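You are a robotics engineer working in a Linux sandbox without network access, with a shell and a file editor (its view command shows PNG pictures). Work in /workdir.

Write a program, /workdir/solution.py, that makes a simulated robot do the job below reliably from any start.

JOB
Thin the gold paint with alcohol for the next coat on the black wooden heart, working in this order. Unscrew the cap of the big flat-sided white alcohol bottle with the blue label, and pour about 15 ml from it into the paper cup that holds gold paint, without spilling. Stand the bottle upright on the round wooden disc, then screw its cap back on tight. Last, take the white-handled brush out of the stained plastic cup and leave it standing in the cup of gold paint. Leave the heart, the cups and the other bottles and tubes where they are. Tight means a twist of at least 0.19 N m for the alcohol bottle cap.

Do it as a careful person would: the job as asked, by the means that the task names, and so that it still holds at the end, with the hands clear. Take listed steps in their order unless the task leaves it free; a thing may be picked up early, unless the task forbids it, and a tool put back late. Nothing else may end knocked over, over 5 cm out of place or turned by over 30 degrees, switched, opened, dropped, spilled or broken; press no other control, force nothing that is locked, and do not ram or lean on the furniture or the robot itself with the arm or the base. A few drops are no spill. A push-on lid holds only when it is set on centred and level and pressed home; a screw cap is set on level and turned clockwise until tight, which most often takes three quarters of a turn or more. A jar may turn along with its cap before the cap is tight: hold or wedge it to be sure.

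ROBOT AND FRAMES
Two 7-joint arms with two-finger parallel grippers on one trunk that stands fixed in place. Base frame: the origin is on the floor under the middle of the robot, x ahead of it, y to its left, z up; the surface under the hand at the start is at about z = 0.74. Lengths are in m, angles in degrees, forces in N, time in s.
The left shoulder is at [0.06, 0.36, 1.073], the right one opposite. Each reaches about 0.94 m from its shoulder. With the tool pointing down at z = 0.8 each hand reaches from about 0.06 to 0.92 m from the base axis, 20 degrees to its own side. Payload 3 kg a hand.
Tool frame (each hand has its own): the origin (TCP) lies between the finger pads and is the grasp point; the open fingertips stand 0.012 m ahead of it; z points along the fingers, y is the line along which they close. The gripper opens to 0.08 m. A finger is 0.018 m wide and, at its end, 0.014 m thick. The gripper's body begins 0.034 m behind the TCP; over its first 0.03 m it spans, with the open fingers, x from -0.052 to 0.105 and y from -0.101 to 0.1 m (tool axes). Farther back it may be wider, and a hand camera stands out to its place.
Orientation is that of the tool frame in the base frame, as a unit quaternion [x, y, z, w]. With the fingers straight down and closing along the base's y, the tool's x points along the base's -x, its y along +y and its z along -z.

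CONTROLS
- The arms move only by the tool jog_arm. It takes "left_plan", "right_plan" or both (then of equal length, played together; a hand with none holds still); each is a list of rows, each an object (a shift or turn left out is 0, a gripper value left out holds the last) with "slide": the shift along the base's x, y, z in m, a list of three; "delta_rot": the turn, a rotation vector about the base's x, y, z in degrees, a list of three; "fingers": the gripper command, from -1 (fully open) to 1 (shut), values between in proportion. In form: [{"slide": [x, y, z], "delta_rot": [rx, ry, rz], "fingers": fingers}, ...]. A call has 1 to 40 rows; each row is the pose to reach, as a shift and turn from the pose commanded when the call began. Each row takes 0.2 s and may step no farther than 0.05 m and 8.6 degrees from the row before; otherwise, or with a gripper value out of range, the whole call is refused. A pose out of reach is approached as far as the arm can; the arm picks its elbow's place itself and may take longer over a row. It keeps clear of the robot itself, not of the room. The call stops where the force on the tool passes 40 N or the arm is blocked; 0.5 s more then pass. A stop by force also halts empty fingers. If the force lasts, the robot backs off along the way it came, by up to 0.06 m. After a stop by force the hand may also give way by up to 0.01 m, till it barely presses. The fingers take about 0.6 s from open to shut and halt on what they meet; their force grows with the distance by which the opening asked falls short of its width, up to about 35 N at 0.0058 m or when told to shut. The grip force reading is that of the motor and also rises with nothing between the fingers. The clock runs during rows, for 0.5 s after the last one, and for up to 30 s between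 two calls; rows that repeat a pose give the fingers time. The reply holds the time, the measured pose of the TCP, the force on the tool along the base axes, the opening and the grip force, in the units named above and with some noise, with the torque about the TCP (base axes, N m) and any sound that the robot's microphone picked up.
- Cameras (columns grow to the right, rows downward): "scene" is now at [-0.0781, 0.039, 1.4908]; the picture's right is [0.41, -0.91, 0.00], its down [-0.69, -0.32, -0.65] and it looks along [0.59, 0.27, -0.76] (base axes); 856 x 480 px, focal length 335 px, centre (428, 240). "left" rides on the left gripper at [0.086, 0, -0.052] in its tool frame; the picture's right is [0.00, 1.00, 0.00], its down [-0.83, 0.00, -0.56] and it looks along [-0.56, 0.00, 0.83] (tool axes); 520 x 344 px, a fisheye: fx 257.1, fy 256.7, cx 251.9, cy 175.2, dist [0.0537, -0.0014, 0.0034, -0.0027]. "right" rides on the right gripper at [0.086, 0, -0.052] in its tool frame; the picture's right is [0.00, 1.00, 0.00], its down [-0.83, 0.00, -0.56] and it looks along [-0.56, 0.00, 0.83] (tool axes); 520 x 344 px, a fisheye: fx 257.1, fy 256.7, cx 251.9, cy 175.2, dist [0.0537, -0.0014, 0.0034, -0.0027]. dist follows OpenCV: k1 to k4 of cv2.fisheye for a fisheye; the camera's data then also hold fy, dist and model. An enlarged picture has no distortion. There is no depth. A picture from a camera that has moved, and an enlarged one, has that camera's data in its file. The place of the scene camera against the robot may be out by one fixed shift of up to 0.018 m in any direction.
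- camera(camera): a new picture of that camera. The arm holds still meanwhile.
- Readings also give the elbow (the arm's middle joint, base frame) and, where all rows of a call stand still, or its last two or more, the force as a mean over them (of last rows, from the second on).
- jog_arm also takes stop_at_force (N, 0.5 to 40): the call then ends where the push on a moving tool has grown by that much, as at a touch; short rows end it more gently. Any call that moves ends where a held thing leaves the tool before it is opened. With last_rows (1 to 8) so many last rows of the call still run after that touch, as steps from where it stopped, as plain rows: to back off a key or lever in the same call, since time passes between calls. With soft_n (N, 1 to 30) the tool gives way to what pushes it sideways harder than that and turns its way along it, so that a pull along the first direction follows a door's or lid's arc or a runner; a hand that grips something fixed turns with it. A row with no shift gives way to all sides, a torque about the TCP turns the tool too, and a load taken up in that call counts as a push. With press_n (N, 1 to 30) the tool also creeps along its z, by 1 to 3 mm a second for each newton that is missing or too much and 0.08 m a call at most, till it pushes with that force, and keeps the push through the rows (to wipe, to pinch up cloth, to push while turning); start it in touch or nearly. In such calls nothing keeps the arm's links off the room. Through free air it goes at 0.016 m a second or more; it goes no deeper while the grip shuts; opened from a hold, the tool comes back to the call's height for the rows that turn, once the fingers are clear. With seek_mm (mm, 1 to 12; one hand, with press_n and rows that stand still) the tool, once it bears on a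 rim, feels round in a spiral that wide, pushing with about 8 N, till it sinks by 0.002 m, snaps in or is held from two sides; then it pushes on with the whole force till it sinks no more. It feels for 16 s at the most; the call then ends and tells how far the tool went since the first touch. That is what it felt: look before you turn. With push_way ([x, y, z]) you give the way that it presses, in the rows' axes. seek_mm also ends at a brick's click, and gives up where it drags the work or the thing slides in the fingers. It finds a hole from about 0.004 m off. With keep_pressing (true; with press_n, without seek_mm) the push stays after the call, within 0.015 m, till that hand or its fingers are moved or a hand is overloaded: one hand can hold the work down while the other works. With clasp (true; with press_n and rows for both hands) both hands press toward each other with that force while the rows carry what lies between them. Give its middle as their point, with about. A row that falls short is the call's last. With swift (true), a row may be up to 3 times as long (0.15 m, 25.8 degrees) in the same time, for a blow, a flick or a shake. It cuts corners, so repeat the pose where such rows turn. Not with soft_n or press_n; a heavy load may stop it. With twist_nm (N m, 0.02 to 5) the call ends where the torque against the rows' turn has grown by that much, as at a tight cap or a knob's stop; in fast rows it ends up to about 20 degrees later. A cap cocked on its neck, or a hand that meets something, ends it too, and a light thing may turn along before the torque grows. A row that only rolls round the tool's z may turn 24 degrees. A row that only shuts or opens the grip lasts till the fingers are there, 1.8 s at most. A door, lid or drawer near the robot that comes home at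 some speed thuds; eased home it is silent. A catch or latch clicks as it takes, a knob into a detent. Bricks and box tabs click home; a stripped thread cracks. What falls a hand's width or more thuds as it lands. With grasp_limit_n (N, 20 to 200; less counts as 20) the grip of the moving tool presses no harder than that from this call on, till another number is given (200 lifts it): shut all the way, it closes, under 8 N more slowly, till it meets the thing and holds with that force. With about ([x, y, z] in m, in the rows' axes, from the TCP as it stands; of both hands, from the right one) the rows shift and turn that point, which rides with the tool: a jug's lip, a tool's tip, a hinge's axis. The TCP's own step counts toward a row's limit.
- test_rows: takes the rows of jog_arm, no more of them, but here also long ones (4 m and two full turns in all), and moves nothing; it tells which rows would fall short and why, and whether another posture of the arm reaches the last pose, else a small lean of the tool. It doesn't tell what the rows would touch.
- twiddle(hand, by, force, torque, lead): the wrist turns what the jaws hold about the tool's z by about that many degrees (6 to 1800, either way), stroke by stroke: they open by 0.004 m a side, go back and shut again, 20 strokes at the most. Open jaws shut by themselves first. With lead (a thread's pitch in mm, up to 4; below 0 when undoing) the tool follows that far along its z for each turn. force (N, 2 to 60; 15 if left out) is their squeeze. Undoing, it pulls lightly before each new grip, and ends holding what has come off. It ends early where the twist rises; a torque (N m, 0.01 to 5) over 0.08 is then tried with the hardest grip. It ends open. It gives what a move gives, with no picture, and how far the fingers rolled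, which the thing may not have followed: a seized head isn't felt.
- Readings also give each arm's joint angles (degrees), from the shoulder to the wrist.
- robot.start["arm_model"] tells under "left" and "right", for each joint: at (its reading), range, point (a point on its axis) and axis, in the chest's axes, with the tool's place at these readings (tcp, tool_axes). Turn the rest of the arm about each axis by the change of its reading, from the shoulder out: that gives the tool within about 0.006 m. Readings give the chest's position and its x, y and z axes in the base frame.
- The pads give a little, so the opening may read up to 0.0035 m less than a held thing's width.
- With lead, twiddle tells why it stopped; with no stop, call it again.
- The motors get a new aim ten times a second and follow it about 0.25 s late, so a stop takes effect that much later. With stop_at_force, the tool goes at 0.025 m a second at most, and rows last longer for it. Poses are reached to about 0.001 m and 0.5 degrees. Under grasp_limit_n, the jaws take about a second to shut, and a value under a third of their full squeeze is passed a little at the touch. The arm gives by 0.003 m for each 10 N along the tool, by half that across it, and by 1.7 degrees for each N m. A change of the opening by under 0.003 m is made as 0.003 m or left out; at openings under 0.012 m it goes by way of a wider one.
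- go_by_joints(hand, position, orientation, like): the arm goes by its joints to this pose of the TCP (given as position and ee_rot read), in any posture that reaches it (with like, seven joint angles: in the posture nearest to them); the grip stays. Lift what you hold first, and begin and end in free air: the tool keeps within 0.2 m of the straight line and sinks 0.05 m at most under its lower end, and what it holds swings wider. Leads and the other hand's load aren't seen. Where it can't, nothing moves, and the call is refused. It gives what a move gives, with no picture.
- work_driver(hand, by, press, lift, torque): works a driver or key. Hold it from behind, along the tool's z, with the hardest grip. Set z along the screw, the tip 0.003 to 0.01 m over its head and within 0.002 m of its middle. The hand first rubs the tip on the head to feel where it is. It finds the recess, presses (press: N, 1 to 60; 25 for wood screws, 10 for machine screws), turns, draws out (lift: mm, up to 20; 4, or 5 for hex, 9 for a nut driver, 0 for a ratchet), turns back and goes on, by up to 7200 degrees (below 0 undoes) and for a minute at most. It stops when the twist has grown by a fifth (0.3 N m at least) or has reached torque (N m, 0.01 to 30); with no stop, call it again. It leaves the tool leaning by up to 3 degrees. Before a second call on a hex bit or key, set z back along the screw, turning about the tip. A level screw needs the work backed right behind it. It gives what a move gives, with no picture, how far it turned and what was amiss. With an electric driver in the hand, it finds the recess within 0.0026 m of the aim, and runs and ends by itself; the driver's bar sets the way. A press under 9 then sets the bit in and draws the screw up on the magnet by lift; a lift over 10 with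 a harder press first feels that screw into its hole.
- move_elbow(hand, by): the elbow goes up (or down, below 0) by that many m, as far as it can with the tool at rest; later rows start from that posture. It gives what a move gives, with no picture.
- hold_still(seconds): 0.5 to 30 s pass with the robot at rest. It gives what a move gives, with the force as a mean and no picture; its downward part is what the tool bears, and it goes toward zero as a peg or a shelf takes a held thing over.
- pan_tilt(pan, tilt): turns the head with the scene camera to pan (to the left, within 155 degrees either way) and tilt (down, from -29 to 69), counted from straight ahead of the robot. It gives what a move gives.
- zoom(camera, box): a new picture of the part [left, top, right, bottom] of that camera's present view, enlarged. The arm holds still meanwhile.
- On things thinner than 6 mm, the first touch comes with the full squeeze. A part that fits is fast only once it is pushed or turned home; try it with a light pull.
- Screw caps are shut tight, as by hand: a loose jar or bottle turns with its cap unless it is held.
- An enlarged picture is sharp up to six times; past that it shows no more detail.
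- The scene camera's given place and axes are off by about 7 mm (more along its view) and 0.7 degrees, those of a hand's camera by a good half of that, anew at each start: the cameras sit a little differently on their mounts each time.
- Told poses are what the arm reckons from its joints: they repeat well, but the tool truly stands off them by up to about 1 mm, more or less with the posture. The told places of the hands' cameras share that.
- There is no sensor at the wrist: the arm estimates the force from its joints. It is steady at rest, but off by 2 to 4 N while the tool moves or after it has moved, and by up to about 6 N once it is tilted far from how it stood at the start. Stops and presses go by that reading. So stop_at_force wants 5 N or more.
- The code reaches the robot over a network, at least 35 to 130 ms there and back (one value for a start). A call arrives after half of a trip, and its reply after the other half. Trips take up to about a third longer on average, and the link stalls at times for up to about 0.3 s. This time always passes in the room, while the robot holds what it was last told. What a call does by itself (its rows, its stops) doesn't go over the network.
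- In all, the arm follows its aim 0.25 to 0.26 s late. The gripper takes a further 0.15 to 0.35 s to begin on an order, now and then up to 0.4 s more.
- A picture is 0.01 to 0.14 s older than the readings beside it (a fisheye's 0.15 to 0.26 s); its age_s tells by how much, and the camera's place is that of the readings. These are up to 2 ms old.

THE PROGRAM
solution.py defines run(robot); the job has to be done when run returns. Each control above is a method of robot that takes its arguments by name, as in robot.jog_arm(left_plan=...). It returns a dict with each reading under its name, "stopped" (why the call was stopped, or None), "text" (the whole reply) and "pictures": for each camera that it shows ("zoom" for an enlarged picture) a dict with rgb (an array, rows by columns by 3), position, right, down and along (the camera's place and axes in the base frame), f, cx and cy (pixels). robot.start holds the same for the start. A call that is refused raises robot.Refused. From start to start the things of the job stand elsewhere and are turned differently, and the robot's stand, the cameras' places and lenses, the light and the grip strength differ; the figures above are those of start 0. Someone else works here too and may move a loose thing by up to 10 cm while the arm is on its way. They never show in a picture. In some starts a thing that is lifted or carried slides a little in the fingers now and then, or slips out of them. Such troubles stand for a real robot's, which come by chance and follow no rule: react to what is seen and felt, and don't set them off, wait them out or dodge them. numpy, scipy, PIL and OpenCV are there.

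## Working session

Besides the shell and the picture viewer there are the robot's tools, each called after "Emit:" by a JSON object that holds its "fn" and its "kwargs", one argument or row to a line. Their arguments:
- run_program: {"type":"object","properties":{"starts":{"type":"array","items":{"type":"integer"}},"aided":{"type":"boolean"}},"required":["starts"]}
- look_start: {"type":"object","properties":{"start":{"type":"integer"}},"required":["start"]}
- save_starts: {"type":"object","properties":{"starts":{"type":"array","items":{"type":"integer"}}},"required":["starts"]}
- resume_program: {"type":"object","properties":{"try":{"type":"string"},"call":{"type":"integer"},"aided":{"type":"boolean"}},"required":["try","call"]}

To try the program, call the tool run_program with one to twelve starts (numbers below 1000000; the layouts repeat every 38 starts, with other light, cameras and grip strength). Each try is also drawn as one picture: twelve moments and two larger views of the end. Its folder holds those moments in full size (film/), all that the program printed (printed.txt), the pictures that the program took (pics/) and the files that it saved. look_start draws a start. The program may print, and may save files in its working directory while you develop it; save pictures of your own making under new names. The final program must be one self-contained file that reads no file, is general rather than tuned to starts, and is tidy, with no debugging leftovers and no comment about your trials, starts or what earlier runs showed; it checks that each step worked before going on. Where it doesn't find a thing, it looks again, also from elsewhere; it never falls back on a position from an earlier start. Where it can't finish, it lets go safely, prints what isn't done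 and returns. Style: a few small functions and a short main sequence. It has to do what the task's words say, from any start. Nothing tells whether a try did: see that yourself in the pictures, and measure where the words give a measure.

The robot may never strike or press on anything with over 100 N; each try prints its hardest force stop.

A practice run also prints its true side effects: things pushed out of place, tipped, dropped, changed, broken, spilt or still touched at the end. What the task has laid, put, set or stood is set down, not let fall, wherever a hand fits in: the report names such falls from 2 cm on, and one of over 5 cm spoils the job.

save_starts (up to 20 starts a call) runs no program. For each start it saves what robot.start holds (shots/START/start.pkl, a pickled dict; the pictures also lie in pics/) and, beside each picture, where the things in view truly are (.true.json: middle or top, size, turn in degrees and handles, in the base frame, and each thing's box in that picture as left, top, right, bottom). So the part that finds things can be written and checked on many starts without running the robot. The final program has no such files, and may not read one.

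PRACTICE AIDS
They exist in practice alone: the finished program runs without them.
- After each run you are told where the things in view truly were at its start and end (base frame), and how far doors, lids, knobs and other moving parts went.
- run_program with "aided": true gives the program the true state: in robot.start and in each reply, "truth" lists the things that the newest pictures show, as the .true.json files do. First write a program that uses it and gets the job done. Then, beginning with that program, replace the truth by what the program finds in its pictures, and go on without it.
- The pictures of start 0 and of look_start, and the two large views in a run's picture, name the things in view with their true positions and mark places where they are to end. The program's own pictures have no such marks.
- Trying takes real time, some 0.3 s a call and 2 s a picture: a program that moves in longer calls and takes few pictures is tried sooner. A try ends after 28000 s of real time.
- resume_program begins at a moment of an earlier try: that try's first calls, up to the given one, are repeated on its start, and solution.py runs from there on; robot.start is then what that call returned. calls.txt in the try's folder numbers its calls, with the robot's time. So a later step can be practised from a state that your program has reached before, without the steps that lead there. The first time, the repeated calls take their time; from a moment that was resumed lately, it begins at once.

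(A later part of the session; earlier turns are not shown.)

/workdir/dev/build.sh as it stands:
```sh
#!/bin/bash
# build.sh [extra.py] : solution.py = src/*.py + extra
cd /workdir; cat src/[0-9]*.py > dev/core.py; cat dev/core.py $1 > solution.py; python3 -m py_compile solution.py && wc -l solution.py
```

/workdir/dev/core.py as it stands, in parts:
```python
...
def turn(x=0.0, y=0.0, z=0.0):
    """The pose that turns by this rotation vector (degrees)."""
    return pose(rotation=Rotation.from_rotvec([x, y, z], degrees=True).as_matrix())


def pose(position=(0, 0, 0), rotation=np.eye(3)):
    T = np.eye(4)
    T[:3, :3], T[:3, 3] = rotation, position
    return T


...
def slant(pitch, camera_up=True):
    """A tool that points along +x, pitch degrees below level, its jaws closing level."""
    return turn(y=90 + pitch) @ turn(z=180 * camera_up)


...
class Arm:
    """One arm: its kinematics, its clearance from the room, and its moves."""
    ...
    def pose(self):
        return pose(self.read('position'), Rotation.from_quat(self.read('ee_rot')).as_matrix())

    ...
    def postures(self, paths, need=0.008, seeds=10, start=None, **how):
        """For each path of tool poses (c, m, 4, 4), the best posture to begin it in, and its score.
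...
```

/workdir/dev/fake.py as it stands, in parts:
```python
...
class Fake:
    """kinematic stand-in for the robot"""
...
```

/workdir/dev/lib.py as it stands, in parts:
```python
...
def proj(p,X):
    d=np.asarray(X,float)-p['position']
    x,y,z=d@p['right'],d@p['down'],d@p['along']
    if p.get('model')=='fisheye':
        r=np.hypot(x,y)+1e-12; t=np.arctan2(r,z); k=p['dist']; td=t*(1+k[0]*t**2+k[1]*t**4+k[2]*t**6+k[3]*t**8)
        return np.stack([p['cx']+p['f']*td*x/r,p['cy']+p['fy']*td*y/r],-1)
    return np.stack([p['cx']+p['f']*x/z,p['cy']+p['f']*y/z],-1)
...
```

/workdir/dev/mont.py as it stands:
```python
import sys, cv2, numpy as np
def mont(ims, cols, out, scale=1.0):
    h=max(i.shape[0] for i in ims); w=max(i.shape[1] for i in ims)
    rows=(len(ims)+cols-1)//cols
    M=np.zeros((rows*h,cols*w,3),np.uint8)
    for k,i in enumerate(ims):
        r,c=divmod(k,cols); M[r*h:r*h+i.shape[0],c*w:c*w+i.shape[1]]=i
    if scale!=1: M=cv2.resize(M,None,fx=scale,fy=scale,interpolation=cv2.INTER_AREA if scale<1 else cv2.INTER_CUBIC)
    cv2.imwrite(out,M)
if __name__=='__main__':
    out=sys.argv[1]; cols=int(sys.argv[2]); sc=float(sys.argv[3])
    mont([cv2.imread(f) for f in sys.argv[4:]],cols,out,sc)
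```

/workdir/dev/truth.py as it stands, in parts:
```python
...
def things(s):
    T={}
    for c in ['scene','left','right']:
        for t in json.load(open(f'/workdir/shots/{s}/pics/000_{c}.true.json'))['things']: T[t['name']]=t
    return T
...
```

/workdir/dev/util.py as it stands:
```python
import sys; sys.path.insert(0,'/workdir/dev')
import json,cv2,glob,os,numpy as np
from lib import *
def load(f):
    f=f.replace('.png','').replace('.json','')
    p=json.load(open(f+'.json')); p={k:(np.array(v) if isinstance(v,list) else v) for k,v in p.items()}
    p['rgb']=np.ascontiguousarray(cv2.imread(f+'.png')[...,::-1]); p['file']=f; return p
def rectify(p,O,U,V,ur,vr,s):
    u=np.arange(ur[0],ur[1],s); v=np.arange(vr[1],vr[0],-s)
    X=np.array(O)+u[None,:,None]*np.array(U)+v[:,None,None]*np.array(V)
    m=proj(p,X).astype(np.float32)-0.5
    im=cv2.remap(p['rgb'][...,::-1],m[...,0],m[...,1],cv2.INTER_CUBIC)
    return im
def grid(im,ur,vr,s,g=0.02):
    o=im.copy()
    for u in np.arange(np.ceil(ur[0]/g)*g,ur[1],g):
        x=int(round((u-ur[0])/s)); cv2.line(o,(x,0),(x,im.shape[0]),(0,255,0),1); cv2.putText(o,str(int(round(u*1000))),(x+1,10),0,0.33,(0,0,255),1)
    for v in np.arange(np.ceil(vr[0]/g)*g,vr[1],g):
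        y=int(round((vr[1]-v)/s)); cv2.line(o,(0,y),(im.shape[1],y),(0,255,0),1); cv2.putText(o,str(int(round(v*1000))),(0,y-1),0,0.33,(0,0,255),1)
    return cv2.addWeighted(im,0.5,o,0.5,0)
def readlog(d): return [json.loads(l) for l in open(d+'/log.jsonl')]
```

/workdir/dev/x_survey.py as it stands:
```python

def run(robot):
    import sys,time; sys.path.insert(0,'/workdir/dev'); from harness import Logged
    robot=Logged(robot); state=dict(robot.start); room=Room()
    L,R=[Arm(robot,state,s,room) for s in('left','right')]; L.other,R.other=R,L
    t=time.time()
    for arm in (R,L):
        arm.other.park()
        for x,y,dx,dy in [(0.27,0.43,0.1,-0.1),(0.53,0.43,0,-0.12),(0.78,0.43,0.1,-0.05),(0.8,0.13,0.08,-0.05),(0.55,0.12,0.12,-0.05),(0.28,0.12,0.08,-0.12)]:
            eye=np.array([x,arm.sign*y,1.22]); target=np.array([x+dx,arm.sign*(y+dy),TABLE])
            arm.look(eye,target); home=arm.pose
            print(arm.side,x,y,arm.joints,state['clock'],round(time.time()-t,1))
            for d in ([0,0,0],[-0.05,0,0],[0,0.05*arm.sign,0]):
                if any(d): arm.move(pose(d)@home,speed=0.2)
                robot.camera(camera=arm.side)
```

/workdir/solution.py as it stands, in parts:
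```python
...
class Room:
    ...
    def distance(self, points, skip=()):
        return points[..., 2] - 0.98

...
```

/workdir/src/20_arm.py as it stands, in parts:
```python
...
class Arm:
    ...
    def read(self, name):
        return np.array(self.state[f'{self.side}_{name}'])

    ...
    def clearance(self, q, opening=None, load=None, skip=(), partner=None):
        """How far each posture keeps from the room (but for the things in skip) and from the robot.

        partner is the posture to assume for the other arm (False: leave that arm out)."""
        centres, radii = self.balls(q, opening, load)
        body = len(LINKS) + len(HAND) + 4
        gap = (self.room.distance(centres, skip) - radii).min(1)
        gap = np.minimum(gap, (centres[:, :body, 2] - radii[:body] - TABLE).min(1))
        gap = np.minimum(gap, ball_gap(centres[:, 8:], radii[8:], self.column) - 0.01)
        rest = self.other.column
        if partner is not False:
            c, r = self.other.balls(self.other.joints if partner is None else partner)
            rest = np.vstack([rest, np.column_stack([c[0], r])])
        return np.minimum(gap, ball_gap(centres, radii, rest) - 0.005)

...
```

```bash
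cd /workdir && python3 - <<'E'
import re
p='src/20_arm.py'; s=open(p).read()
s=s.replace("gap = (self.room.distance(centres, skip) - radii).min(1)","gap = (self.room.distance(centres[:, 2:], skip) - radii[2:]).min(1)")
open(p,'w').write(s)
E
dev/build.sh dev/x_survey.py && cd /tmp && python3 - <<'E'
import sys; sys.path.insert(0,'/workdir'); sys.path.insert(0,'/workdir/dev')
import solution, fake, numpy as np
np.set_printoptions(precision=1,suppress=True)
for n in (0,13):
    f=fake.Fake(n); solution.run(f); print(f.n)
E
```

```text
334 solution.py
right 0.27 0.43 [ 14.6 -41.9 -36.2 140.8   3.6  98.5  22.2] 6.0 0.1
right 0.53 0.43 [ 10.7   8.1 -37.4 105.5  37.5 103.6  35.1] 10.8 0.1
right 0.78 0.43 [  5.3  40.  -38.4  65.8  65.5  90.8  60.2] 14.100000000000001 0.2
right 0.8 0.13 [ 31.6  37.1 -36.5  71.9  64.8  72.2  78.2] 17.400000000000002 0.3
right 0.55 0.12 [ 47.3  12.  -37.4  97.   34.3  85.9  35.4] 20.7 0.3
right 0.28 0.12 [ 62.5 -29.4 -28.3 136.1  15.3  80.6  37.2] 25.499999999999996 0.4
left 0.27 0.43 [ -9.7 -36.   -1.4 139.7   1.2  99.5 -20.9] 30.299999999999994 0.5
left 0.53 0.43 [ -0.8   7.7   1.5  96.6  -7.7 102.4 -40.1] 35.099999999999994 0.5
left 0.78 0.43 [  0.4  25.7   6.   79.3 -35.4  66.7 -75.4] 38.39999999999999 0.6
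left 0.8 0.13 [ 18.   34.7  13.8  68.3 -45.   67.8 -80.9] 43.19999999999999 0.6
left 0.55 0.12 [ 19.8  -4.5  19.8 121.2 -44.3  59.6 -60. ] 47.999999999999986 0.7
left 0.28 0.12 [ 39.  -40.   26.1 146.7 -17.1  69.2 -56.9] 52.79999999999998 0.7
46
right 0.27 0.43 [  3.8 -35.6 -17.1 138.7   0.8 100.5  -5.4] 3.0 0.1
right 0.53 0.43 [ 13.3  13.2 -18.3  90.4   0.8 108.4 -31.9] 7.8 0.1
right 0.78 0.43 [ 18.1  34.7 -19.3  65.5 -18.2  76.2 -74.3] 11.1 0.2
right 0.8 0.13 [ 35.3  45.7 -14.2  48.8 -23.5  78.5 -80.9] 14.4 0.2
right 0.55 0.12 [ 53.   11.9 -16.2  95.3 -24.8  84.4 -38.3] 17.7 0.3
right 0.28 0.12 [ 69.1 -29.7  -1.2 138.9 -27.6  81.7 -34. ] 23.999999999999996 0.3
left 0.27 0.43 [  1.9 -36.7 -10.6 139.6  -2.2  99.6 -15.5] 28.799999999999994 0.4
left 0.53 0.43 [ 12.5   7.9 -12.8  96.6  -6.3 102.2 -41.5] 35.099999999999994 0.5
left 0.78 0.43 [ 11.8  25.8  -9.   79.9 -28.4  64.4 -78.6] 38.39999999999999 0.5
left 0.8 0.13 [ 28.3  33.9  -1.8  69.1 -35.6  64.5 -84.3] 41.69999999999999 0.6
left 0.55 0.12 [ 40.7   7.   -0.9 102.7 -32.9  79.  -43.2] 44.999999999999986 0.6
left 0.28 0.12 [ 51.8 -25.7  10.  133.8 -16.8  83.6 -30.3] 48.29999999999998 0.7
43
```

Emit:
{"fn": "run_program", "kwargs": {
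  "starts": [0,3,23,31]
}}

```text
start 0: the program ran to its end; ended at 70 s after 82 calls; force stops 0; side effects: none; picture: runs/011_start0/film.png
truly, at the start (base frame, m): alcohol bottle middle [0.819, 0.558, 0.823], turned -83.0 degrees; gold paint cup middle [0.539, 0.195, 0.768], turned -119.0 degrees; round blank middle [0.524, -0.097, 0.743], turned -38.0 degrees; art brush middle [0.77, 0.393, 0.814], turned -136.0 degrees; pearl paint flip lid middle [0.746, 0.042, 0.836], turned to -0.0 degrees (shut 0.0, open 150.0); tote lid middle [0.304, 0.655, 0.886], turned -50.0 degrees; pearl paint cap middle [0.746, 0.042, 0.824], turned 40.0 degrees; red stir stick middle [0.658, 0.158, 0.791], turned 25.0 degrees; gold paint flip lid middle [0.768, -0.015, 0.836], turned to -0.0 degrees (shut 0.0, open 150.0); texture paste tube middle [0.63, 0.332, 0.837], turned -146.0 degrees; gold paint cap middle [0.768, -0.015, 0.824], turned 45.0 degrees; red paint tube middle [0.61, 0.271, 0.83], turned -142.0 degrees; red paint cup middle [0.653, 0.175, 0.768], turned 39.0 degrees; pearl paint bottle middle [0.746, 0.042, 0.784], turned 40.0 degrees; gold paint bottle middle [0.768, -0.015, 0.784], turned 45.0 degrees; tube cap middle [0.61, 0.271, 0.751], turned -142.0 degrees
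truly, at the end (base frame, m): alcohol bottle middle [0.819, 0.558, 0.823], turned -83.0 degrees; gold paint cup middle [0.539, 0.195, 0.768], turned -119.0 degrees; round blank middle [0.524, -0.097, 0.743], turned -38.0 degrees; art brush middle [0.77, 0.393, 0.814], turned -136.0 degrees
truly, parts that move: pearl paint flip lid turns from 0 (shut) to 150 (open) degrees: -0 at the start, -0 to -0 on the way, -0 at the end; gold paint flip lid turns from 0 (shut) to 150 (open) degrees: -0 at the start, -0 to -0 on the way, -0 at the end
right 0.27 0.43 [ 13.8 -41.5 -35.7 140.9   4.1  98.5  21.8] 5.7 4.8
right 0.53 0.43 [ 11.7   8.5 -38.6 105.2  37.7 104.   34.6] 11.1 12.0
right 0.78 0.43 [  4.   39.2 -36.   66.   63.8  90.   60.4] 16.2 20.5
right 0.8 0.13 [ 27.5  35.5 -29.8  72.   60.4  69.9  79.1] 21.3 27.2
right 0.55 0.12 [ 37.8  10.9 -26.7  97.1  32.3  84.9  36.7] 25.6 33.7
right 0.28 0.12 [ 46.4 -26.4 -14.7 135.8  21.3  82.8  31.3] 31.0 41.5
left 0.27 0.43 [ -8.9 -36.   -2.  139.7   0.9  99.6 -20.7] 37.9 52.0
left 0.53 0.43 [ -0.5   7.6   1.3  96.7  -7.7 102.4 -39.9] 44.8 63.9
left 0.78 0.43 [  1.8  25.4   3.8  79.9 -34.4  65.9 -75.8] 50.5 72.3
left 0.8 0.13 [ 20.3  34.5  10.6  68.2 -43.4  67.5 -81.5] 55.2 78.8
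left 0.55 0.12 [ 23.7  -4.2  16.1 121.  -44.8  59.8 -59.6] 61.6 85.8
left 0.28 0.12 [ 40.3 -39.8  25.  146.9 -18.   69.  -56.1] 66.9 92.6

start 3: the program ran to its end; ended at 72 s after 84 calls; force stops 0; side effects: none; picture: runs/011_start3/film.png
truly, at the start (base frame, m): alcohol bottle middle [0.308, -0.517, 0.823], turned 111.0 degrees; gold paint cup middle [0.736, -0.527, 0.768], turned 74.0 degrees; round blank middle [0.912, -0.22, 0.743], turned -67.0 degrees; art brush middle [0.478, -0.433, 0.814], turned -1.0 degrees; alcohol bottle cap middle [0.308, -0.517, 0.902], turned 111.0 degrees; stained cup middle [0.478, -0.407, 0.771], turned 159.0 degrees; silver stir stick middle [0.568, -0.403, 0.791], turned -93.0 degrees; texture paste tube middle [0.62, -0.489, 0.837], turned -11.0 degrees; silver paint cup middle [0.586, -0.405, 0.768], turned 166.0 degrees; painted heart middle [0.553, -0.043, 0.795], turned 90.0 degrees; portion cup middle [0.486, 0.022, 0.766], turned -37.0 degrees; portion cup middle [0.495, -0.138, 0.766], turned -28.0 degrees; red paint tube middle [0.677, -0.46, 0.83], turned -7.0 degrees; alcohol sprayer trigger middle [0.335, 0.294, 0.92], turned to -0.0 degrees (shut 0.0, open 20.0); tube cap middle [0.62, -0.489, 0.754], turned -11.0 degrees; tube cap middle [0.677, -0.46, 0.751], turned -7.0 degrees
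truly, at the end (base frame, m): alcohol bottle middle [0.308, -0.517, 0.823], turned 111.0 degrees; gold paint cup middle [0.736, -0.527, 0.768], turned 74.0 degrees; round blank middle [0.912, -0.22, 0.743], turned -67.0 degrees; art brush middle [0.478, -0.433, 0.814], turned -1.0 degrees; alcohol sprayer trigger middle [0.335, 0.294, 0.92], turned to -0.0 degrees (shut 0.0, open 20.0); alcohol bottle cap middle [0.308, -0.517, 0.902], turned 111.0 degrees; alcohol sprayer middle [0.335, 0.325, 0.852], turned 90.0 degrees; medium pump middle [0.36, 0.45, 0.935], slid to -0.0 (shut 0.0, open 0.013); pouring cup middle [0.435, 0.275, 0.775], turned 90.0 degrees; portion cup middle [0.486, 0.022, 0.766], turned -37.0 degrees; painted heart middle [0.553, -0.043, 0.795], turned 90.0 degrees
truly, parts that move: alcohol sprayer trigger turns from 0 (shut) to 20 (open) degrees: -0 at the start, -0 to -0 on the way, -0 at the end; medium pump slides from 0 (shut) to 13 (open) mm: -0 at the start, -0 to -0 on the way, -0 at the end; pearl paint flip lid turns from 0 (shut) to 150 (open) degrees: -0 at the start, -0 to -0 on the way, -0 at the end; gold paint flip lid turns from 0 (shut) to 150 (open) degrees: -0 at the start, -0 to -0 on the way, -0 at the end; heat tool switch turns from 9 (shut) to -9 (open) degrees: 9 at the start, 9 to 9 on the way, 9 at the end; kitchen scale tare button slides from 0 (shut) to 2 (open) mm: -0 at the start, -0 to -0 on the way, -0 at the end
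right 0.27 0.43 [-11.3 -34.2  -4.8 138.8   5.  100.6 -12.3] 6.0 4.8
right 0.53 0.43 [  2.6  12.6  -6.3  90.4  -0.9 108.4 -30.3] 12.2 14.1
right 0.78 0.43 [  6.6  33.4  -1.7  65.5 -28.6  78.1 -69.9] 17.6 22.3
right 0.8 0.13 [ 26.6  45.5   3.6  47.7 -36.4  81.4 -77.3] 24.8 31.9
right 0.55 0.12 [ 32.4  11.4   6.7  95.2 -29.   85.9 -35.5] 29.0 39.9
right 0.28 0.12 [ 40.  -23.1  16.3 129.6  -8.7  86.6 -24.7] 34.0 46.8
left 0.27 0.43 [ -4.5 -38.7 -27.  143.6  13.5  97.8  24. ] 45.0 58.1
left 0.53 0.43 [  1.3   1.2 -28.2 113.7  39.4  95.2  47.6] 50.0 64.4
left 0.78 0.43 [  2.1  26.8 -24.6  83.9  59.   70.9  70.8] 54.5 70.5
left 0.8 0.13 [ 15.1  42.4 -16.3  56.3  51.3  79.8  75.2] 59.3 76.3
left 0.55 0.12 [ 25.4  14.1 -11.5  90.3  24.8  89.5  30.8] 63.7 82.0
left 0.28 0.12 [ 35.4 -21.9  -1.7 130.6  19.5  87.9  19.1] 69.5 89.4

start 23: the program ran to its end; ended at 69 s after 83 calls; force stops 0; side effects: none; picture: runs/011_start23/film.png
truly, at the start (base frame, m): alcohol bottle middle [0.796, 0.039, 0.823], turned 161.0 degrees; gold paint cup middle [0.773, 0.285, 0.768], turned 157.0 degrees; round blank middle [0.269, 0.159, 0.743], turned -92.0 degrees; art brush middle [0.822, 0.183, 0.814], turned 179.0 degrees; gold paint flip lid middle [0.532, -0.104, 0.836], turned to -0.0 degrees (shut 0.0, open 150.0); gold paint cap middle [0.532, -0.104, 0.824], turned -1.0 degrees; pearl paint flip lid middle [0.557, -0.048, 0.836], turned to -0.0 degrees (shut 0.0, open 150.0); pearl paint cap middle [0.557, -0.048, 0.824], turned -5.0 degrees; texture paste tube middle [0.68, 0.239, 0.837], turned 169.0 degrees; red paint tube middle [0.623, 0.21, 0.83], turned 173.0 degrees; gold paint bottle middle [0.532, -0.104, 0.784], turned -1.0 degrees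; pearl paint bottle middle [0.557, -0.048, 0.784], turned -5.0 degrees; alcohol bottle cap middle [0.796, 0.039, 0.902], turned 161.0 degrees; tube cap middle [0.68, 0.239, 0.754], turned 169.0 degrees; portion cup middle [0.694, -0.121, 0.766], turned 161.0 degrees; tube cap middle [0.624, 0.21, 0.751], turned 173.0 degrees
truly, at the end (base frame, m): alcohol bottle middle [0.796, 0.039, 0.823], turned 161.0 degrees; gold paint cup middle [0.773, 0.285, 0.768], turned 157.0 degrees; round blank middle [0.269, 0.159, 0.743], turned -92.0 degrees; art brush middle [0.822, 0.183, 0.814], turned 179.0 degrees; pearl paint flip lid middle [0.557, -0.048, 0.836], turned to -0.0 degrees (shut 0.0, open 150.0)
truly, parts that move: gold paint flip lid turns from 0 (shut) to 150 (open) degrees: -0 at the start, -0 to -0 on the way, -0 at the end; pearl paint flip lid turns from 0 (shut) to 150 (open) degrees: -0 at the start, -0 to -0 on the way, -0 at the end; alcohol sprayer trigger turns from 0 (shut) to 20 (open) degrees: -0 at the start, -0 to -0 on the way, -0 at the end; medium pump slides from 0 (shut) to 13 (open) mm: -0 at the start, -0 to -0 on the way, -0 at the end; heat tool switch turns from 9 (shut) to -9 (open) degrees: 9 at the start, 9 to 9 on the way, 9 at the end
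right 0.27 0.43 [ 13.9 -41.4 -35.7 140.8   4.   98.5  21.6] 4.5 3.7
right 0.53 0.43 [ 12.9   8.3 -39.9 105.6  37.7 103.7  34.5] 10.6 12.2
right 0.78 0.43 [  4.1  39.5 -36.2  65.7  63.8  90.3  60.8] 15.6 20.3
right 0.8 0.13 [ 28.9  35.8 -31.9  72.3  61.6  70.3  79. ] 22.4 29.9
right 0.55 0.12 [ 37.6  10.8 -26.5  97.1  32.3  84.9  37. ] 27.4 38.6
right 0.28 0.12 [ 46.1 -26.4 -14.5 135.7  21.4  82.8  31.2] 33.8 47.4
left 0.27 0.43 [ -2.2 -36.4  -7.5 139.7  -0.9  99.6 -17.4] 41.2 55.6
left 0.53 0.43 [  5.9   7.8  -5.7  96.6  -7.1 102.4 -40.8] 47.1 62.6
left 0.78 0.43 [  6.8  25.7  -2.4  79.6 -31.7  65.4 -76.9] 52.2 69.1
left 0.8 0.13 [ 23.4  34.1   5.6  68.5 -39.9  66.1 -82.8] 56.0 73.9
left 0.55 0.12 [ 28.6  -4.4  11.2 121.1 -45.   59.9 -59.5] 61.2 80.2
left 0.28 0.12 [ 44.6 -38.4  21.5 146.5 -20.6  70.2 -53.7] 66.3 86.8

start 31: the program ran to its end; ended at 65 s after 81 calls; force stops 0; side effects: none; picture: runs/011_start31/film.png
truly, at the start (base frame, m): alcohol bottle middle [0.959, 0.249, 0.823], turned 70.0 degrees; gold paint cup middle [0.848, 0.093, 0.768], turned -110.0 degrees; round blank middle [0.248, 0.151, 0.743], turned -51.0 degrees; art brush middle [0.822, 0.233, 0.814], turned 179.0 degrees; gold paint flip lid middle [0.532, -0.054, 0.836], turned to -0.0 degrees (shut 0.0, open 150.0); pearl paint flip lid middle [0.557, 0.002, 0.836], turned to -0.0 degrees (shut 0.0, open 150.0); gold paint cap middle [0.532, -0.054, 0.824], turned -1.0 degrees; pearl paint cap middle [0.557, 0.002, 0.824], turned -5.0 degrees; gold paint bottle middle [0.532, -0.054, 0.784], turned -1.0 degrees; red paint tube middle [0.624, 0.26, 0.83], turned 173.0 degrees; pearl paint bottle middle [0.557, 0.002, 0.784], turned -5.0 degrees;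 texture paste tube middle [0.68, 0.289, 0.837], turned 169.0 degrees; red stir stick middle [0.577, 0.146, 0.791], turned -20.0 degrees; red paint cup middle [0.586, 0.161, 0.768], turned -6.0 degrees; portion cup middle [0.694, -0.071, 0.766], turned 161.0 degrees; tube cap middle [0.624, 0.26, 0.751], turned 173.0 degrees
truly, at the end (base frame, m): alcohol bottle middle [0.959, 0.249, 0.823], turned 70.0 degrees; gold paint cup middle [0.848, 0.093, 0.768], turned -110.0 degrees; round blank middle [0.248, 0.151, 0.743], turned -51.0 degrees; art brush middle [0.822, 0.233, 0.814], turned 179.0 degrees; pearl paint flip lid middle [0.557, 0.002, 0.836], turned to -0.0 degrees (shut 0.0, open 150.0); pearl paint cap middle [0.557, 0.002, 0.824], turned -5.0 degrees; gold paint flip lid middle [0.532, -0.054, 0.836], turned to -0.0 degrees (shut 0.0, open 150.0); red stir stick middle [0.577, 0.146, 0.791], turned -20.0 degrees; gold paint cap middle [0.532, -0.054, 0.824], turned -1.0 degrees; red paint tube middle [0.624, 0.26, 0.83], turned 173.0 degrees; red paint cup middle [0.586, 0.161, 0.768], turned -6.0 degrees; pearl paint bottle middle [0.557, 0.002, 0.784], turned -5.0 degrees
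truly, parts that move: gold paint flip lid turns from 0 (shut) to 150 (open) degrees: -0 at the start, -0 to -0 on the way, -0 at the end; pearl paint flip lid turns from 0 (shut) to 150 (open) degrees: -0 at the start, -0 to -0 on the way, -0 at the end; alcohol sprayer trigger turns from 0 (shut) to 20 (open) degrees: -0 at the start, -0 to -0 on the way, -0 at the end; medium pump slides from 0 (shut) to 13 (open) mm: -0 at the start, -0 to -0 on the way, -0 at the end; heat tool switch turns from 9 (shut) to -9 (open) degrees: 9 at the start, 9 to 9 on the way, 9 at the end
right 0.27 0.43 [ 13.7 -41.6 -35.5 140.9   3.9  98.4  21.9] 4.1 3.2
right 0.53 0.43 [ 12.2   8.2 -39.  105.5  37.5 103.7  35.1] 10.0 10.6
right 0.78 0.43 [  3.7  39.6 -35.8  65.5  64.   90.5  60.6] 14.8 17.9
right 0.8 0.13 [ 27.6  35.3 -29.8  72.4  60.5  69.5  79.2] 18.8 25.2
right 0.55 0.12 [ 37.8  11.1 -26.9  96.9  32.3  85.1  36.8] 24.4 33.7
right 0.28 0.12 [ 46.8 -26.3 -15.  135.5  21.1  83.   31.6] 29.2 42.3
left 0.27 0.43 [-27.9 -34.   -7.8 142.7  20.6 101.7  13. ] 35.7 50.3
left 0.53 0.43 [-19.7  11.4  -2.1  98.   29.  107.4  27. ] 41.4 57.6
left 0.78 0.43 [-13.2  24.9  -4.5  84.5  50.3  66.3  74. ] 48.0 65.5
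left 0.8 0.13 [ 4.2 41.3  3.5 57.1 37.8 75.4 79. ] 51.7 70.4
left 0.55 0.12 [  4.6   3.    7.5 108.9  35.1  72.5  49.1] 57.8 77.4
left 0.28 0.12 [ 12.4 -30.4  10.8 140.4  37.2  85.4  29.9] 62.7 83.8
```

```bash
cd /workdir && ls runs/011_start0/pics | head -50 | tr '\n' ' ' && ls -la --time-style=full-iso runs/011_start*/log.jsonl runs/011_start*/printed.txt && python3 dev/mont.py dev/m0.png 4 0.9 $(ls runs/011_start0/pics/*.png | grep -v 000_ | awk 'NR%3==1')
```

```text
000_left.json 000_left.png 000_right.json 000_right.png 000_scene.json 000_scene.png 006_right.json 006_right.png 008_right.json 008_right.png 010_right.json 010_right.png 014_right.json 014_right.png 016_right.json 016_right.png 018_right.json 018_right.png 021_right.json 021_right.png 023_right.json 023_right.png 025_right.json 025_right.png 028_right.json 028_right.png 030_right.json 030_right.png 032_right.json 032_right.png 034_right.json 034_right.png 037_right.json 037_right.png 039_right.json 039_right.png 042_right.json 042_right.png 045_right.json 045_right.png 047_right.json 047_right.png 052_left.json 052_left.png 054_left.json 054_left.png 056_left.json 056_left.png 060_left.json 060_left.png -rw-r--r-- 1 agent agent 63643 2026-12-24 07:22:03.970692575 +0000 runs/011_start0/log.jsonl
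-rw-r--r-- 1 agent agent   830 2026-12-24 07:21:59.354692783 +0000 runs/011_start0/printed.txt
-rw-r--r-- 1 agent agent 64930 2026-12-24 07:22:23.910691680 +0000 runs/011_start23/log.jsonl
-rw-r--r-- 1 agent agent   830 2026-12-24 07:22:18.874691906 +0000 runs/011_start23/printed.txt
-rw-r--r-- 1 agent agent 66093 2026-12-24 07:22:26.366691569 +0000 runs/011_start3/log.jsonl
-rw-r--r-- 1 agent agent   830 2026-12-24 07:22:21.015439324 +0000 runs/011_start3/printed.txt
-rw-r--r-- 1 agent agent 62093 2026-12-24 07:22:20.878691816 +0000 runs/011_start31/log.jsonl
-rw-r--r-- 1 agent agent   823 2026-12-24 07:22:16.108190391 +0000 runs/011_start31/printed.txt
```

View /workdir/dev/m0.png

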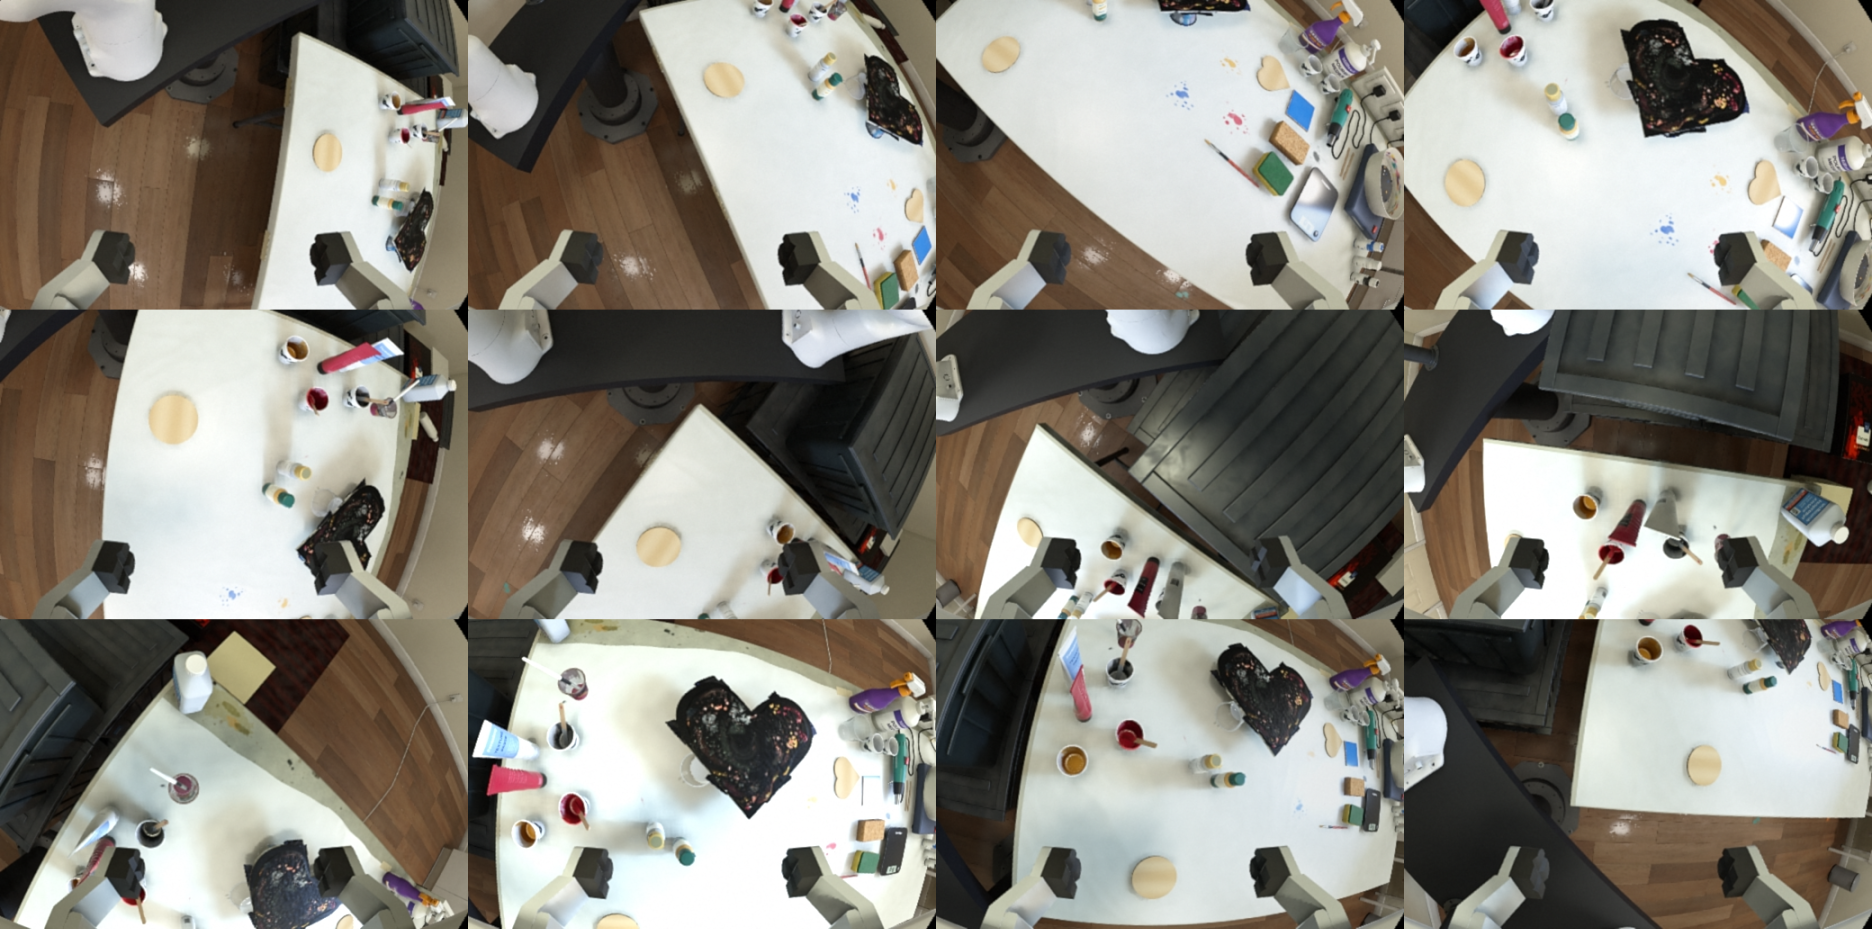

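```bash
cd /tmp && python3 - <<'E'
import sys; sys.path.insert(0,'/workdir'); sys.path.insert(0,'/workdir/dev')
from core import *
import fake, truth, numpy as np
np.set_printoptions(precision=3,suppress=True,linewidth=150)
class Free:
    def distance(s,p,skip=()): return p[...,2]*0+1
for n in (3,17,26,36,37):
    f=fake.Fake(n); state=dict(f.start); room=Free()
    L,R=[Arm(f,state,s,room) for s in('left','right')]; L.other,R.other=R,L
    T=truth.things(n); d=np.array(T['round blank']['centre']); 
    v=d[:2]-R.points[0,:2]; az0=np.degrees(np.arctan2(v[1],v[0]))
    print(n,'disc',d,'dist',np.linalg.norm(v).round(3),'cup',T['gold paint cup']['centre'],'bottle',T['alcohol bottle']['centre'])
    for up in (True,False):
      for pitch in (20,30,40,45,50,60,70):
        azs=np.arange(-90,91,5)
        P=[[pose([d[0],d[1],0.911])@turn(z=az0+a)@slant(pitch,up)@pose([0,0,-0.003])] for a in azs]
        s,q=R.postures(P,partner=False,seeds=20)
        ok=np.isfinite(s); print('   cap up',up,'pitch',pitch,(azs[ok].min(),azs[ok].max()) if ok.any() else None,end='')
      print()
    for pitch in (10,22,35):
        P=[[pose([d[0],d[1],0.836])@turn(z=az0+a)@pose([-0.024,0,0])@slant(pitch,False)] for a in azs]
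        s,q=R.postures(P,partner=False,seeds=20,need=0.0)
        ok=np.isfinite(s); print('   body pitch',pitch,(azs[ok].min(),azs[ok].max()) if ok.any() else None,end='')
    print()
E
```

```text
3 disc [ 0.912 -0.22   0.743] dist 0.864 cup [0.736, -0.527, 0.768] bottle [0.308, -0.517, 0.823]
   cap up True pitch 20 (np.int64(-60), np.int64(60))   cap up True pitch 30 (np.int64(-60), np.int64(60))   cap up True pitch 40 (np.int64(-60), np.int64(60))   cap up True pitch 45 (np.int64(-60), np.int64(60))   cap up True pitch 50 (np.int64(-55), np.int64(55))   cap up True pitch 60 (np.int64(-50), np.int64(50))   cap up True pitch 70 (np.int64(-30), np.int64(25))
   cap up False pitch 20 (np.int64(-60), np.int64(60))   cap up False pitch 30 (np.int64(-60), np.int64(60))   cap up False pitch 40 (np.int64(-60), np.int64(60))   cap up False pitch 45 (np.int64(-60), np.int64(60))   cap up False pitch 50 (np.int64(-55), np.int64(55))   cap up False pitch 60 (np.int64(-50), np.int64(50))   cap up False pitch 70 (np.int64(-30), np.int64(30))
   body pitch 10 None   body pitch 22 (np.int64(-55), np.int64(50))   body pitch 35 (np.int64(-60), np.int64(60))
17 disc [ 0.91  -0.36   0.743] dist 0.85 cup [0.49, -0.324, 0.768] bottle [0.237, -0.344, 0.823]
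   cap up True pitch 20 (np.int64(-65), np.int64(65))   cap up True pitch 30 (np.int64(-65), np.int64(65))   cap up True pitch 40 (np.int64(-65), np.int64(65))   cap up True pitch 45 (np.int64(-65), np.int64(65))   cap up True pitch 50 (np.int64(-65), np.int64(65))   cap up True pitch 60 (np.int64(-60), np.int64(60))   cap up True pitch 70 (np.int64(-45), np.int64(35))
   cap up False pitch 20 (np.int64(-65), np.int64(65))   cap up False pitch 30 (np.int64(-65), np.int64(65))   cap up False pitch 40 (np.int64(-65), np.int64(65))   cap up False pitch 45 (np.int64(-65), np.int64(65))   cap up False pitch 50 (np.int64(-65), np.int64(65))   cap up False pitch 60 (np.int64(-60), np.int64(60))   cap up False pitch 70 (np.int64(-45), np.int64(45))
   body pitch 10 None   body pitch 22 (np.int64(-65), np.int64(65))   body pitch 35 (np.int64(-65), np.int64(65))
26 disc [ 0.905 -0.105  0.743] dist 0.883 cup [0.539, -0.278, 0.768] bottle [0.349, -0.261, 0.823]
   cap up True pitch 20 (np.int64(-55), np.int64(55))   cap up True pitch 30 (np.int64(-55), np.int64(55))   cap up True pitch 40 (np.int64(-50), np.int64(50))   cap up True pitch 45 (np.int64(-50), np.int64(50))   cap up True pitch 50 (np.int64(-45), np.int64(45))   cap up True pitch 60 (np.int64(-35), np.int64(30))   cap up True pitch 70 None
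   cap up False pitch 20 (np.int64(-55), np.int64(55))   cap up False pitch 30 (np.int64(-55), np.int64(55))   cap up False pitch 40 (np.int64(-50), np.int64(50))   cap up False pitch 45 (np.int64(-50), np.int64(50))   cap up False pitch 50 (np.int64(-45), np.int64(45))   cap up False pitch 60 (np.int64(-35), np.int64(35))   cap up False pitch 70 None
   body pitch 10 None   body pitch 22 (np.int64(-50), np.int64(55))   body pitch 35 (np.int64(-55), np.int64(55))
36 disc [ 0.945 -0.329  0.743] dist 0.886 cup [0.844, -0.378, 0.768] bottle [0.393, -0.381, 0.823]
   cap up True pitch 20 (np.int64(-55), np.int64(55))   cap up True pitch 30 (np.int64(-55), np.int64(55))   cap up True pitch 40 (np.int64(-50), np.int64(50))   cap up True pitch 45 (np.int64(-50), np.int64(50))   cap up True pitch 50 (np.int64(-45), np.int64(45))   cap up True pitch 60 (np.int64(-30), np.int64(25))   cap up True pitch 70 None
   cap up False pitch 20 (np.int64(-55), np.int64(55))   cap up False pitch 30 (np.int64(-55), np.int64(55))   cap up False pitch 40 (np.int64(-50), np.int64(50))   cap up False pitch 45 (np.int64(-50), np.int64(50))   cap up False pitch 50 (np.int64(-45), np.int64(45))   cap up False pitch 60 (np.int64(-30), np.int64(30))   cap up False pitch 70 None
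   body pitch 10 None   body pitch 22 (np.int64(-15), np.int64(25))   body pitch 35 (np.int64(-45), np.int64(50))
37 disc [ 0.956 -0.221  0.743] dist 0.907 cup [0.527, -0.216, 0.768] bottle [0.348, -0.221, 0.823]
   cap up True pitch 20 (np.int64(-45), np.int64(45))   cap up True pitch 30 (np.int64(-45), np.int64(45))   cap up True pitch 40 (np.int64(-40), np.int64(40))   cap up True pitch 45 (np.int64(-35), np.int64(25))   cap up True pitch 50 (np.int64(-25), np.int64(25))   cap up True pitch 60 None   cap up True pitch 70 None
   cap up False pitch 20 (np.int64(-45), np.int64(45))   cap up False pitch 30 (np.int64(-45), np.int64(45))   cap up False pitch 40 (np.int64(-40), np.int64(40))   cap up False pitch 45 (np.int64(-35), np.int64(35))   cap up False pitch 50 (np.int64(-25), np.int64(25))   cap up False pitch 60 None   cap up False pitch 70 None
   body pitch 10 None   body pitch 22 (np.int64(-20), np.int64(20))   body pitch 35 (np.int64(-40), np.int64(30))
```

```bash
cd /workdir && cat runs/011_start0/pics/006_right.json; echo; ls runs/005_start13/pics runs/006_start13/pics | tr '\n' ' '; echo; cat $(ls runs/005_start13/pics/*zoom*.json | head -1); echo; sed -n 1,12p runs/011_start0/calls.txt
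```

```text
{"position": [0.2698, -0.4299, 1.2189], "right": [0.5689, 0.7724, 0.2823], "down": [0.7975, -0.602, 0.0398], "along": [0.2007, 0.2024, -0.9586], "f": 257.1, "cx": 251.9, "cy": 175.2, "fy": 256.7, "dist": [0.0537, -0.0014, 0.0034, -0.0027], "model": "fisheye", "age_s": 0.16}
runs/005_start13/pics: 000_left.json 000_left.png 000_right.json 000_right.png 000_scene.json 000_scene.png  runs/006_start13/pics: 000_left.json 000_left.png 000_right.json 000_right.png 000_scene.json 000_scene.png 004_left.json 004_left.png 006_left.json 006_left.png 008_left.json 008_left.png 010_left.json 010_left.png 013_left.json 013_left.png 015_left.json 015_left.png 018_left.json 018_left.png 024_left.json 024_left.png 030_right.json 030_right.png 032_right.json 032_right.png 035_left.json 035_left.png 037_left.json 037_left.png 038_scene.json 038_scene.png 039_scene.json 039_scene.png 040_zoom.json 040_zoom.png 043_left.json 043_left.png 044_scene.json 044_scene.png 045_zoom.json 045_zoom.png 

1 1.5 s go_by_joints
2 3.2 s go_by_joints
3 4.7 s go_by_joints
4 5.7 s go_by_joints
5 5.8 s camera
6 6.8 s jog_arm
7 7.0 s camera
8 8.0 s jog_arm
9 8.1 s camera
10 9.7 s go_by_joints
11 11.1 s go_by_joints
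12 11.3 s camerals: cannot access 'runs/005_start13/pics/*zoom*.json': No such file or directory
```

```bash
cd /workdir && python3 - <<'E'
import sys; sys.path.insert(0,'dev')
from util import *
pairs=[]
for d in sorted(glob.glob('runs/0*')):
    fs=sorted(glob.glob(d+'/pics/*.png'))
    for a,b in zip(fs,fs[1:]):
        if 'zoom' in b and ('left' in a or 'right' in a): pairs.append((a,b))
print(len(pairs))
for a,b in pairs[:8]:
    p,z=load(a),load(b)
    if np.linalg.norm(p['position']-z['position'])>0.0005: continue
    H,W=z['rgb'].shape[:2]
    u,v=np.meshgrid(np.arange(W)+0.5,np.arange(H)+0.5)
    X=z['position']+z['along']+((u-z['cx'])/z['f'])[...,None]*z['right']+((v-z['cy'])/z['f'])[...,None]*z['down']
    m=(proj(p,X)-0.5).astype(np.float32)
    w=cv2.remap(cv2.cvtColor(p['rgb'],cv2.COLOR_RGB2GRAY),m[...,0],m[...,1],cv2.INTER_CUBIC).astype(np.float32)
    g=cv2.GaussianBlur(cv2.cvtColor(z['rgb'],cv2.COLOR_RGB2GRAY).astype(np.float32),(0,0),z['f']/257*0.7)
    M=np.eye(2,3,dtype=np.float32); cc,M=cv2.findTransformECC(g,w,M,cv2.MOTION_AFFINE)
    c=M@[W/2,H/2,1]-[W/2,H/2]
    print(a,b,z['f'],z['cx'],z['cy'],'along same',np.allclose(p['along'],z['along'],atol=1e-3),round(cc,3),'shift in fisheye px',c/z['f']*257,M[0,0],M[1,1])
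E
```

```text
11
runs/003_start5/pics/008_left.png runs/003_start5/pics/009_zoom.png 991.3 205.7 187.2 along same True 0.992 shift in fisheye px [-0.1065 -0.0153] 0.99526876 1.0003711
runs/004_start13/pics/005_left.png runs/004_start13/pics/006_zoom.png 525.4 262.2 185.7 along same True 0.987 shift in fisheye px [-0.2381  0.0696] 1.0000284 0.99966705
runs/004_start13/pics/008_left.png runs/004_start13/pics/009_zoom.png 525.7 264.9 185.7 along same True 0.986 shift in fisheye px [-0.1465 -0.0992] 0.99992967 0.9999017
runs/004_start13/pics/015_left.png runs/004_start13/pics/016_zoom.png 784.7 280.1 277.6 along same True 0.997 shift in fisheye px [-0.4137  0.3351] 1.0016537 0.9991143
runs/004_start13/pics/018_left.png runs/004_start13/pics/019_zoom.png 784.7 280.1 277.6 along same True 0.997 shift in fisheye px [-0.1744 -0.2211] 1.0011948 0.99847037
runs/007_start13/pics/050_left.png runs/007_start13/pics/051_zoom.png 1424.1 253.2 498.5 along same True 0.984 shift in fisheye px [ 0.1043 -0.289 ] 1.0042795 1.004062
runs/007_start13/pics/059_left.png runs/007_start13/pics/060_zoom.png 1303.4 254.1 303.5 along same True 0.98 shift in fisheye px [-0.3067  0.2109] 0.99675494 1.0056092
```

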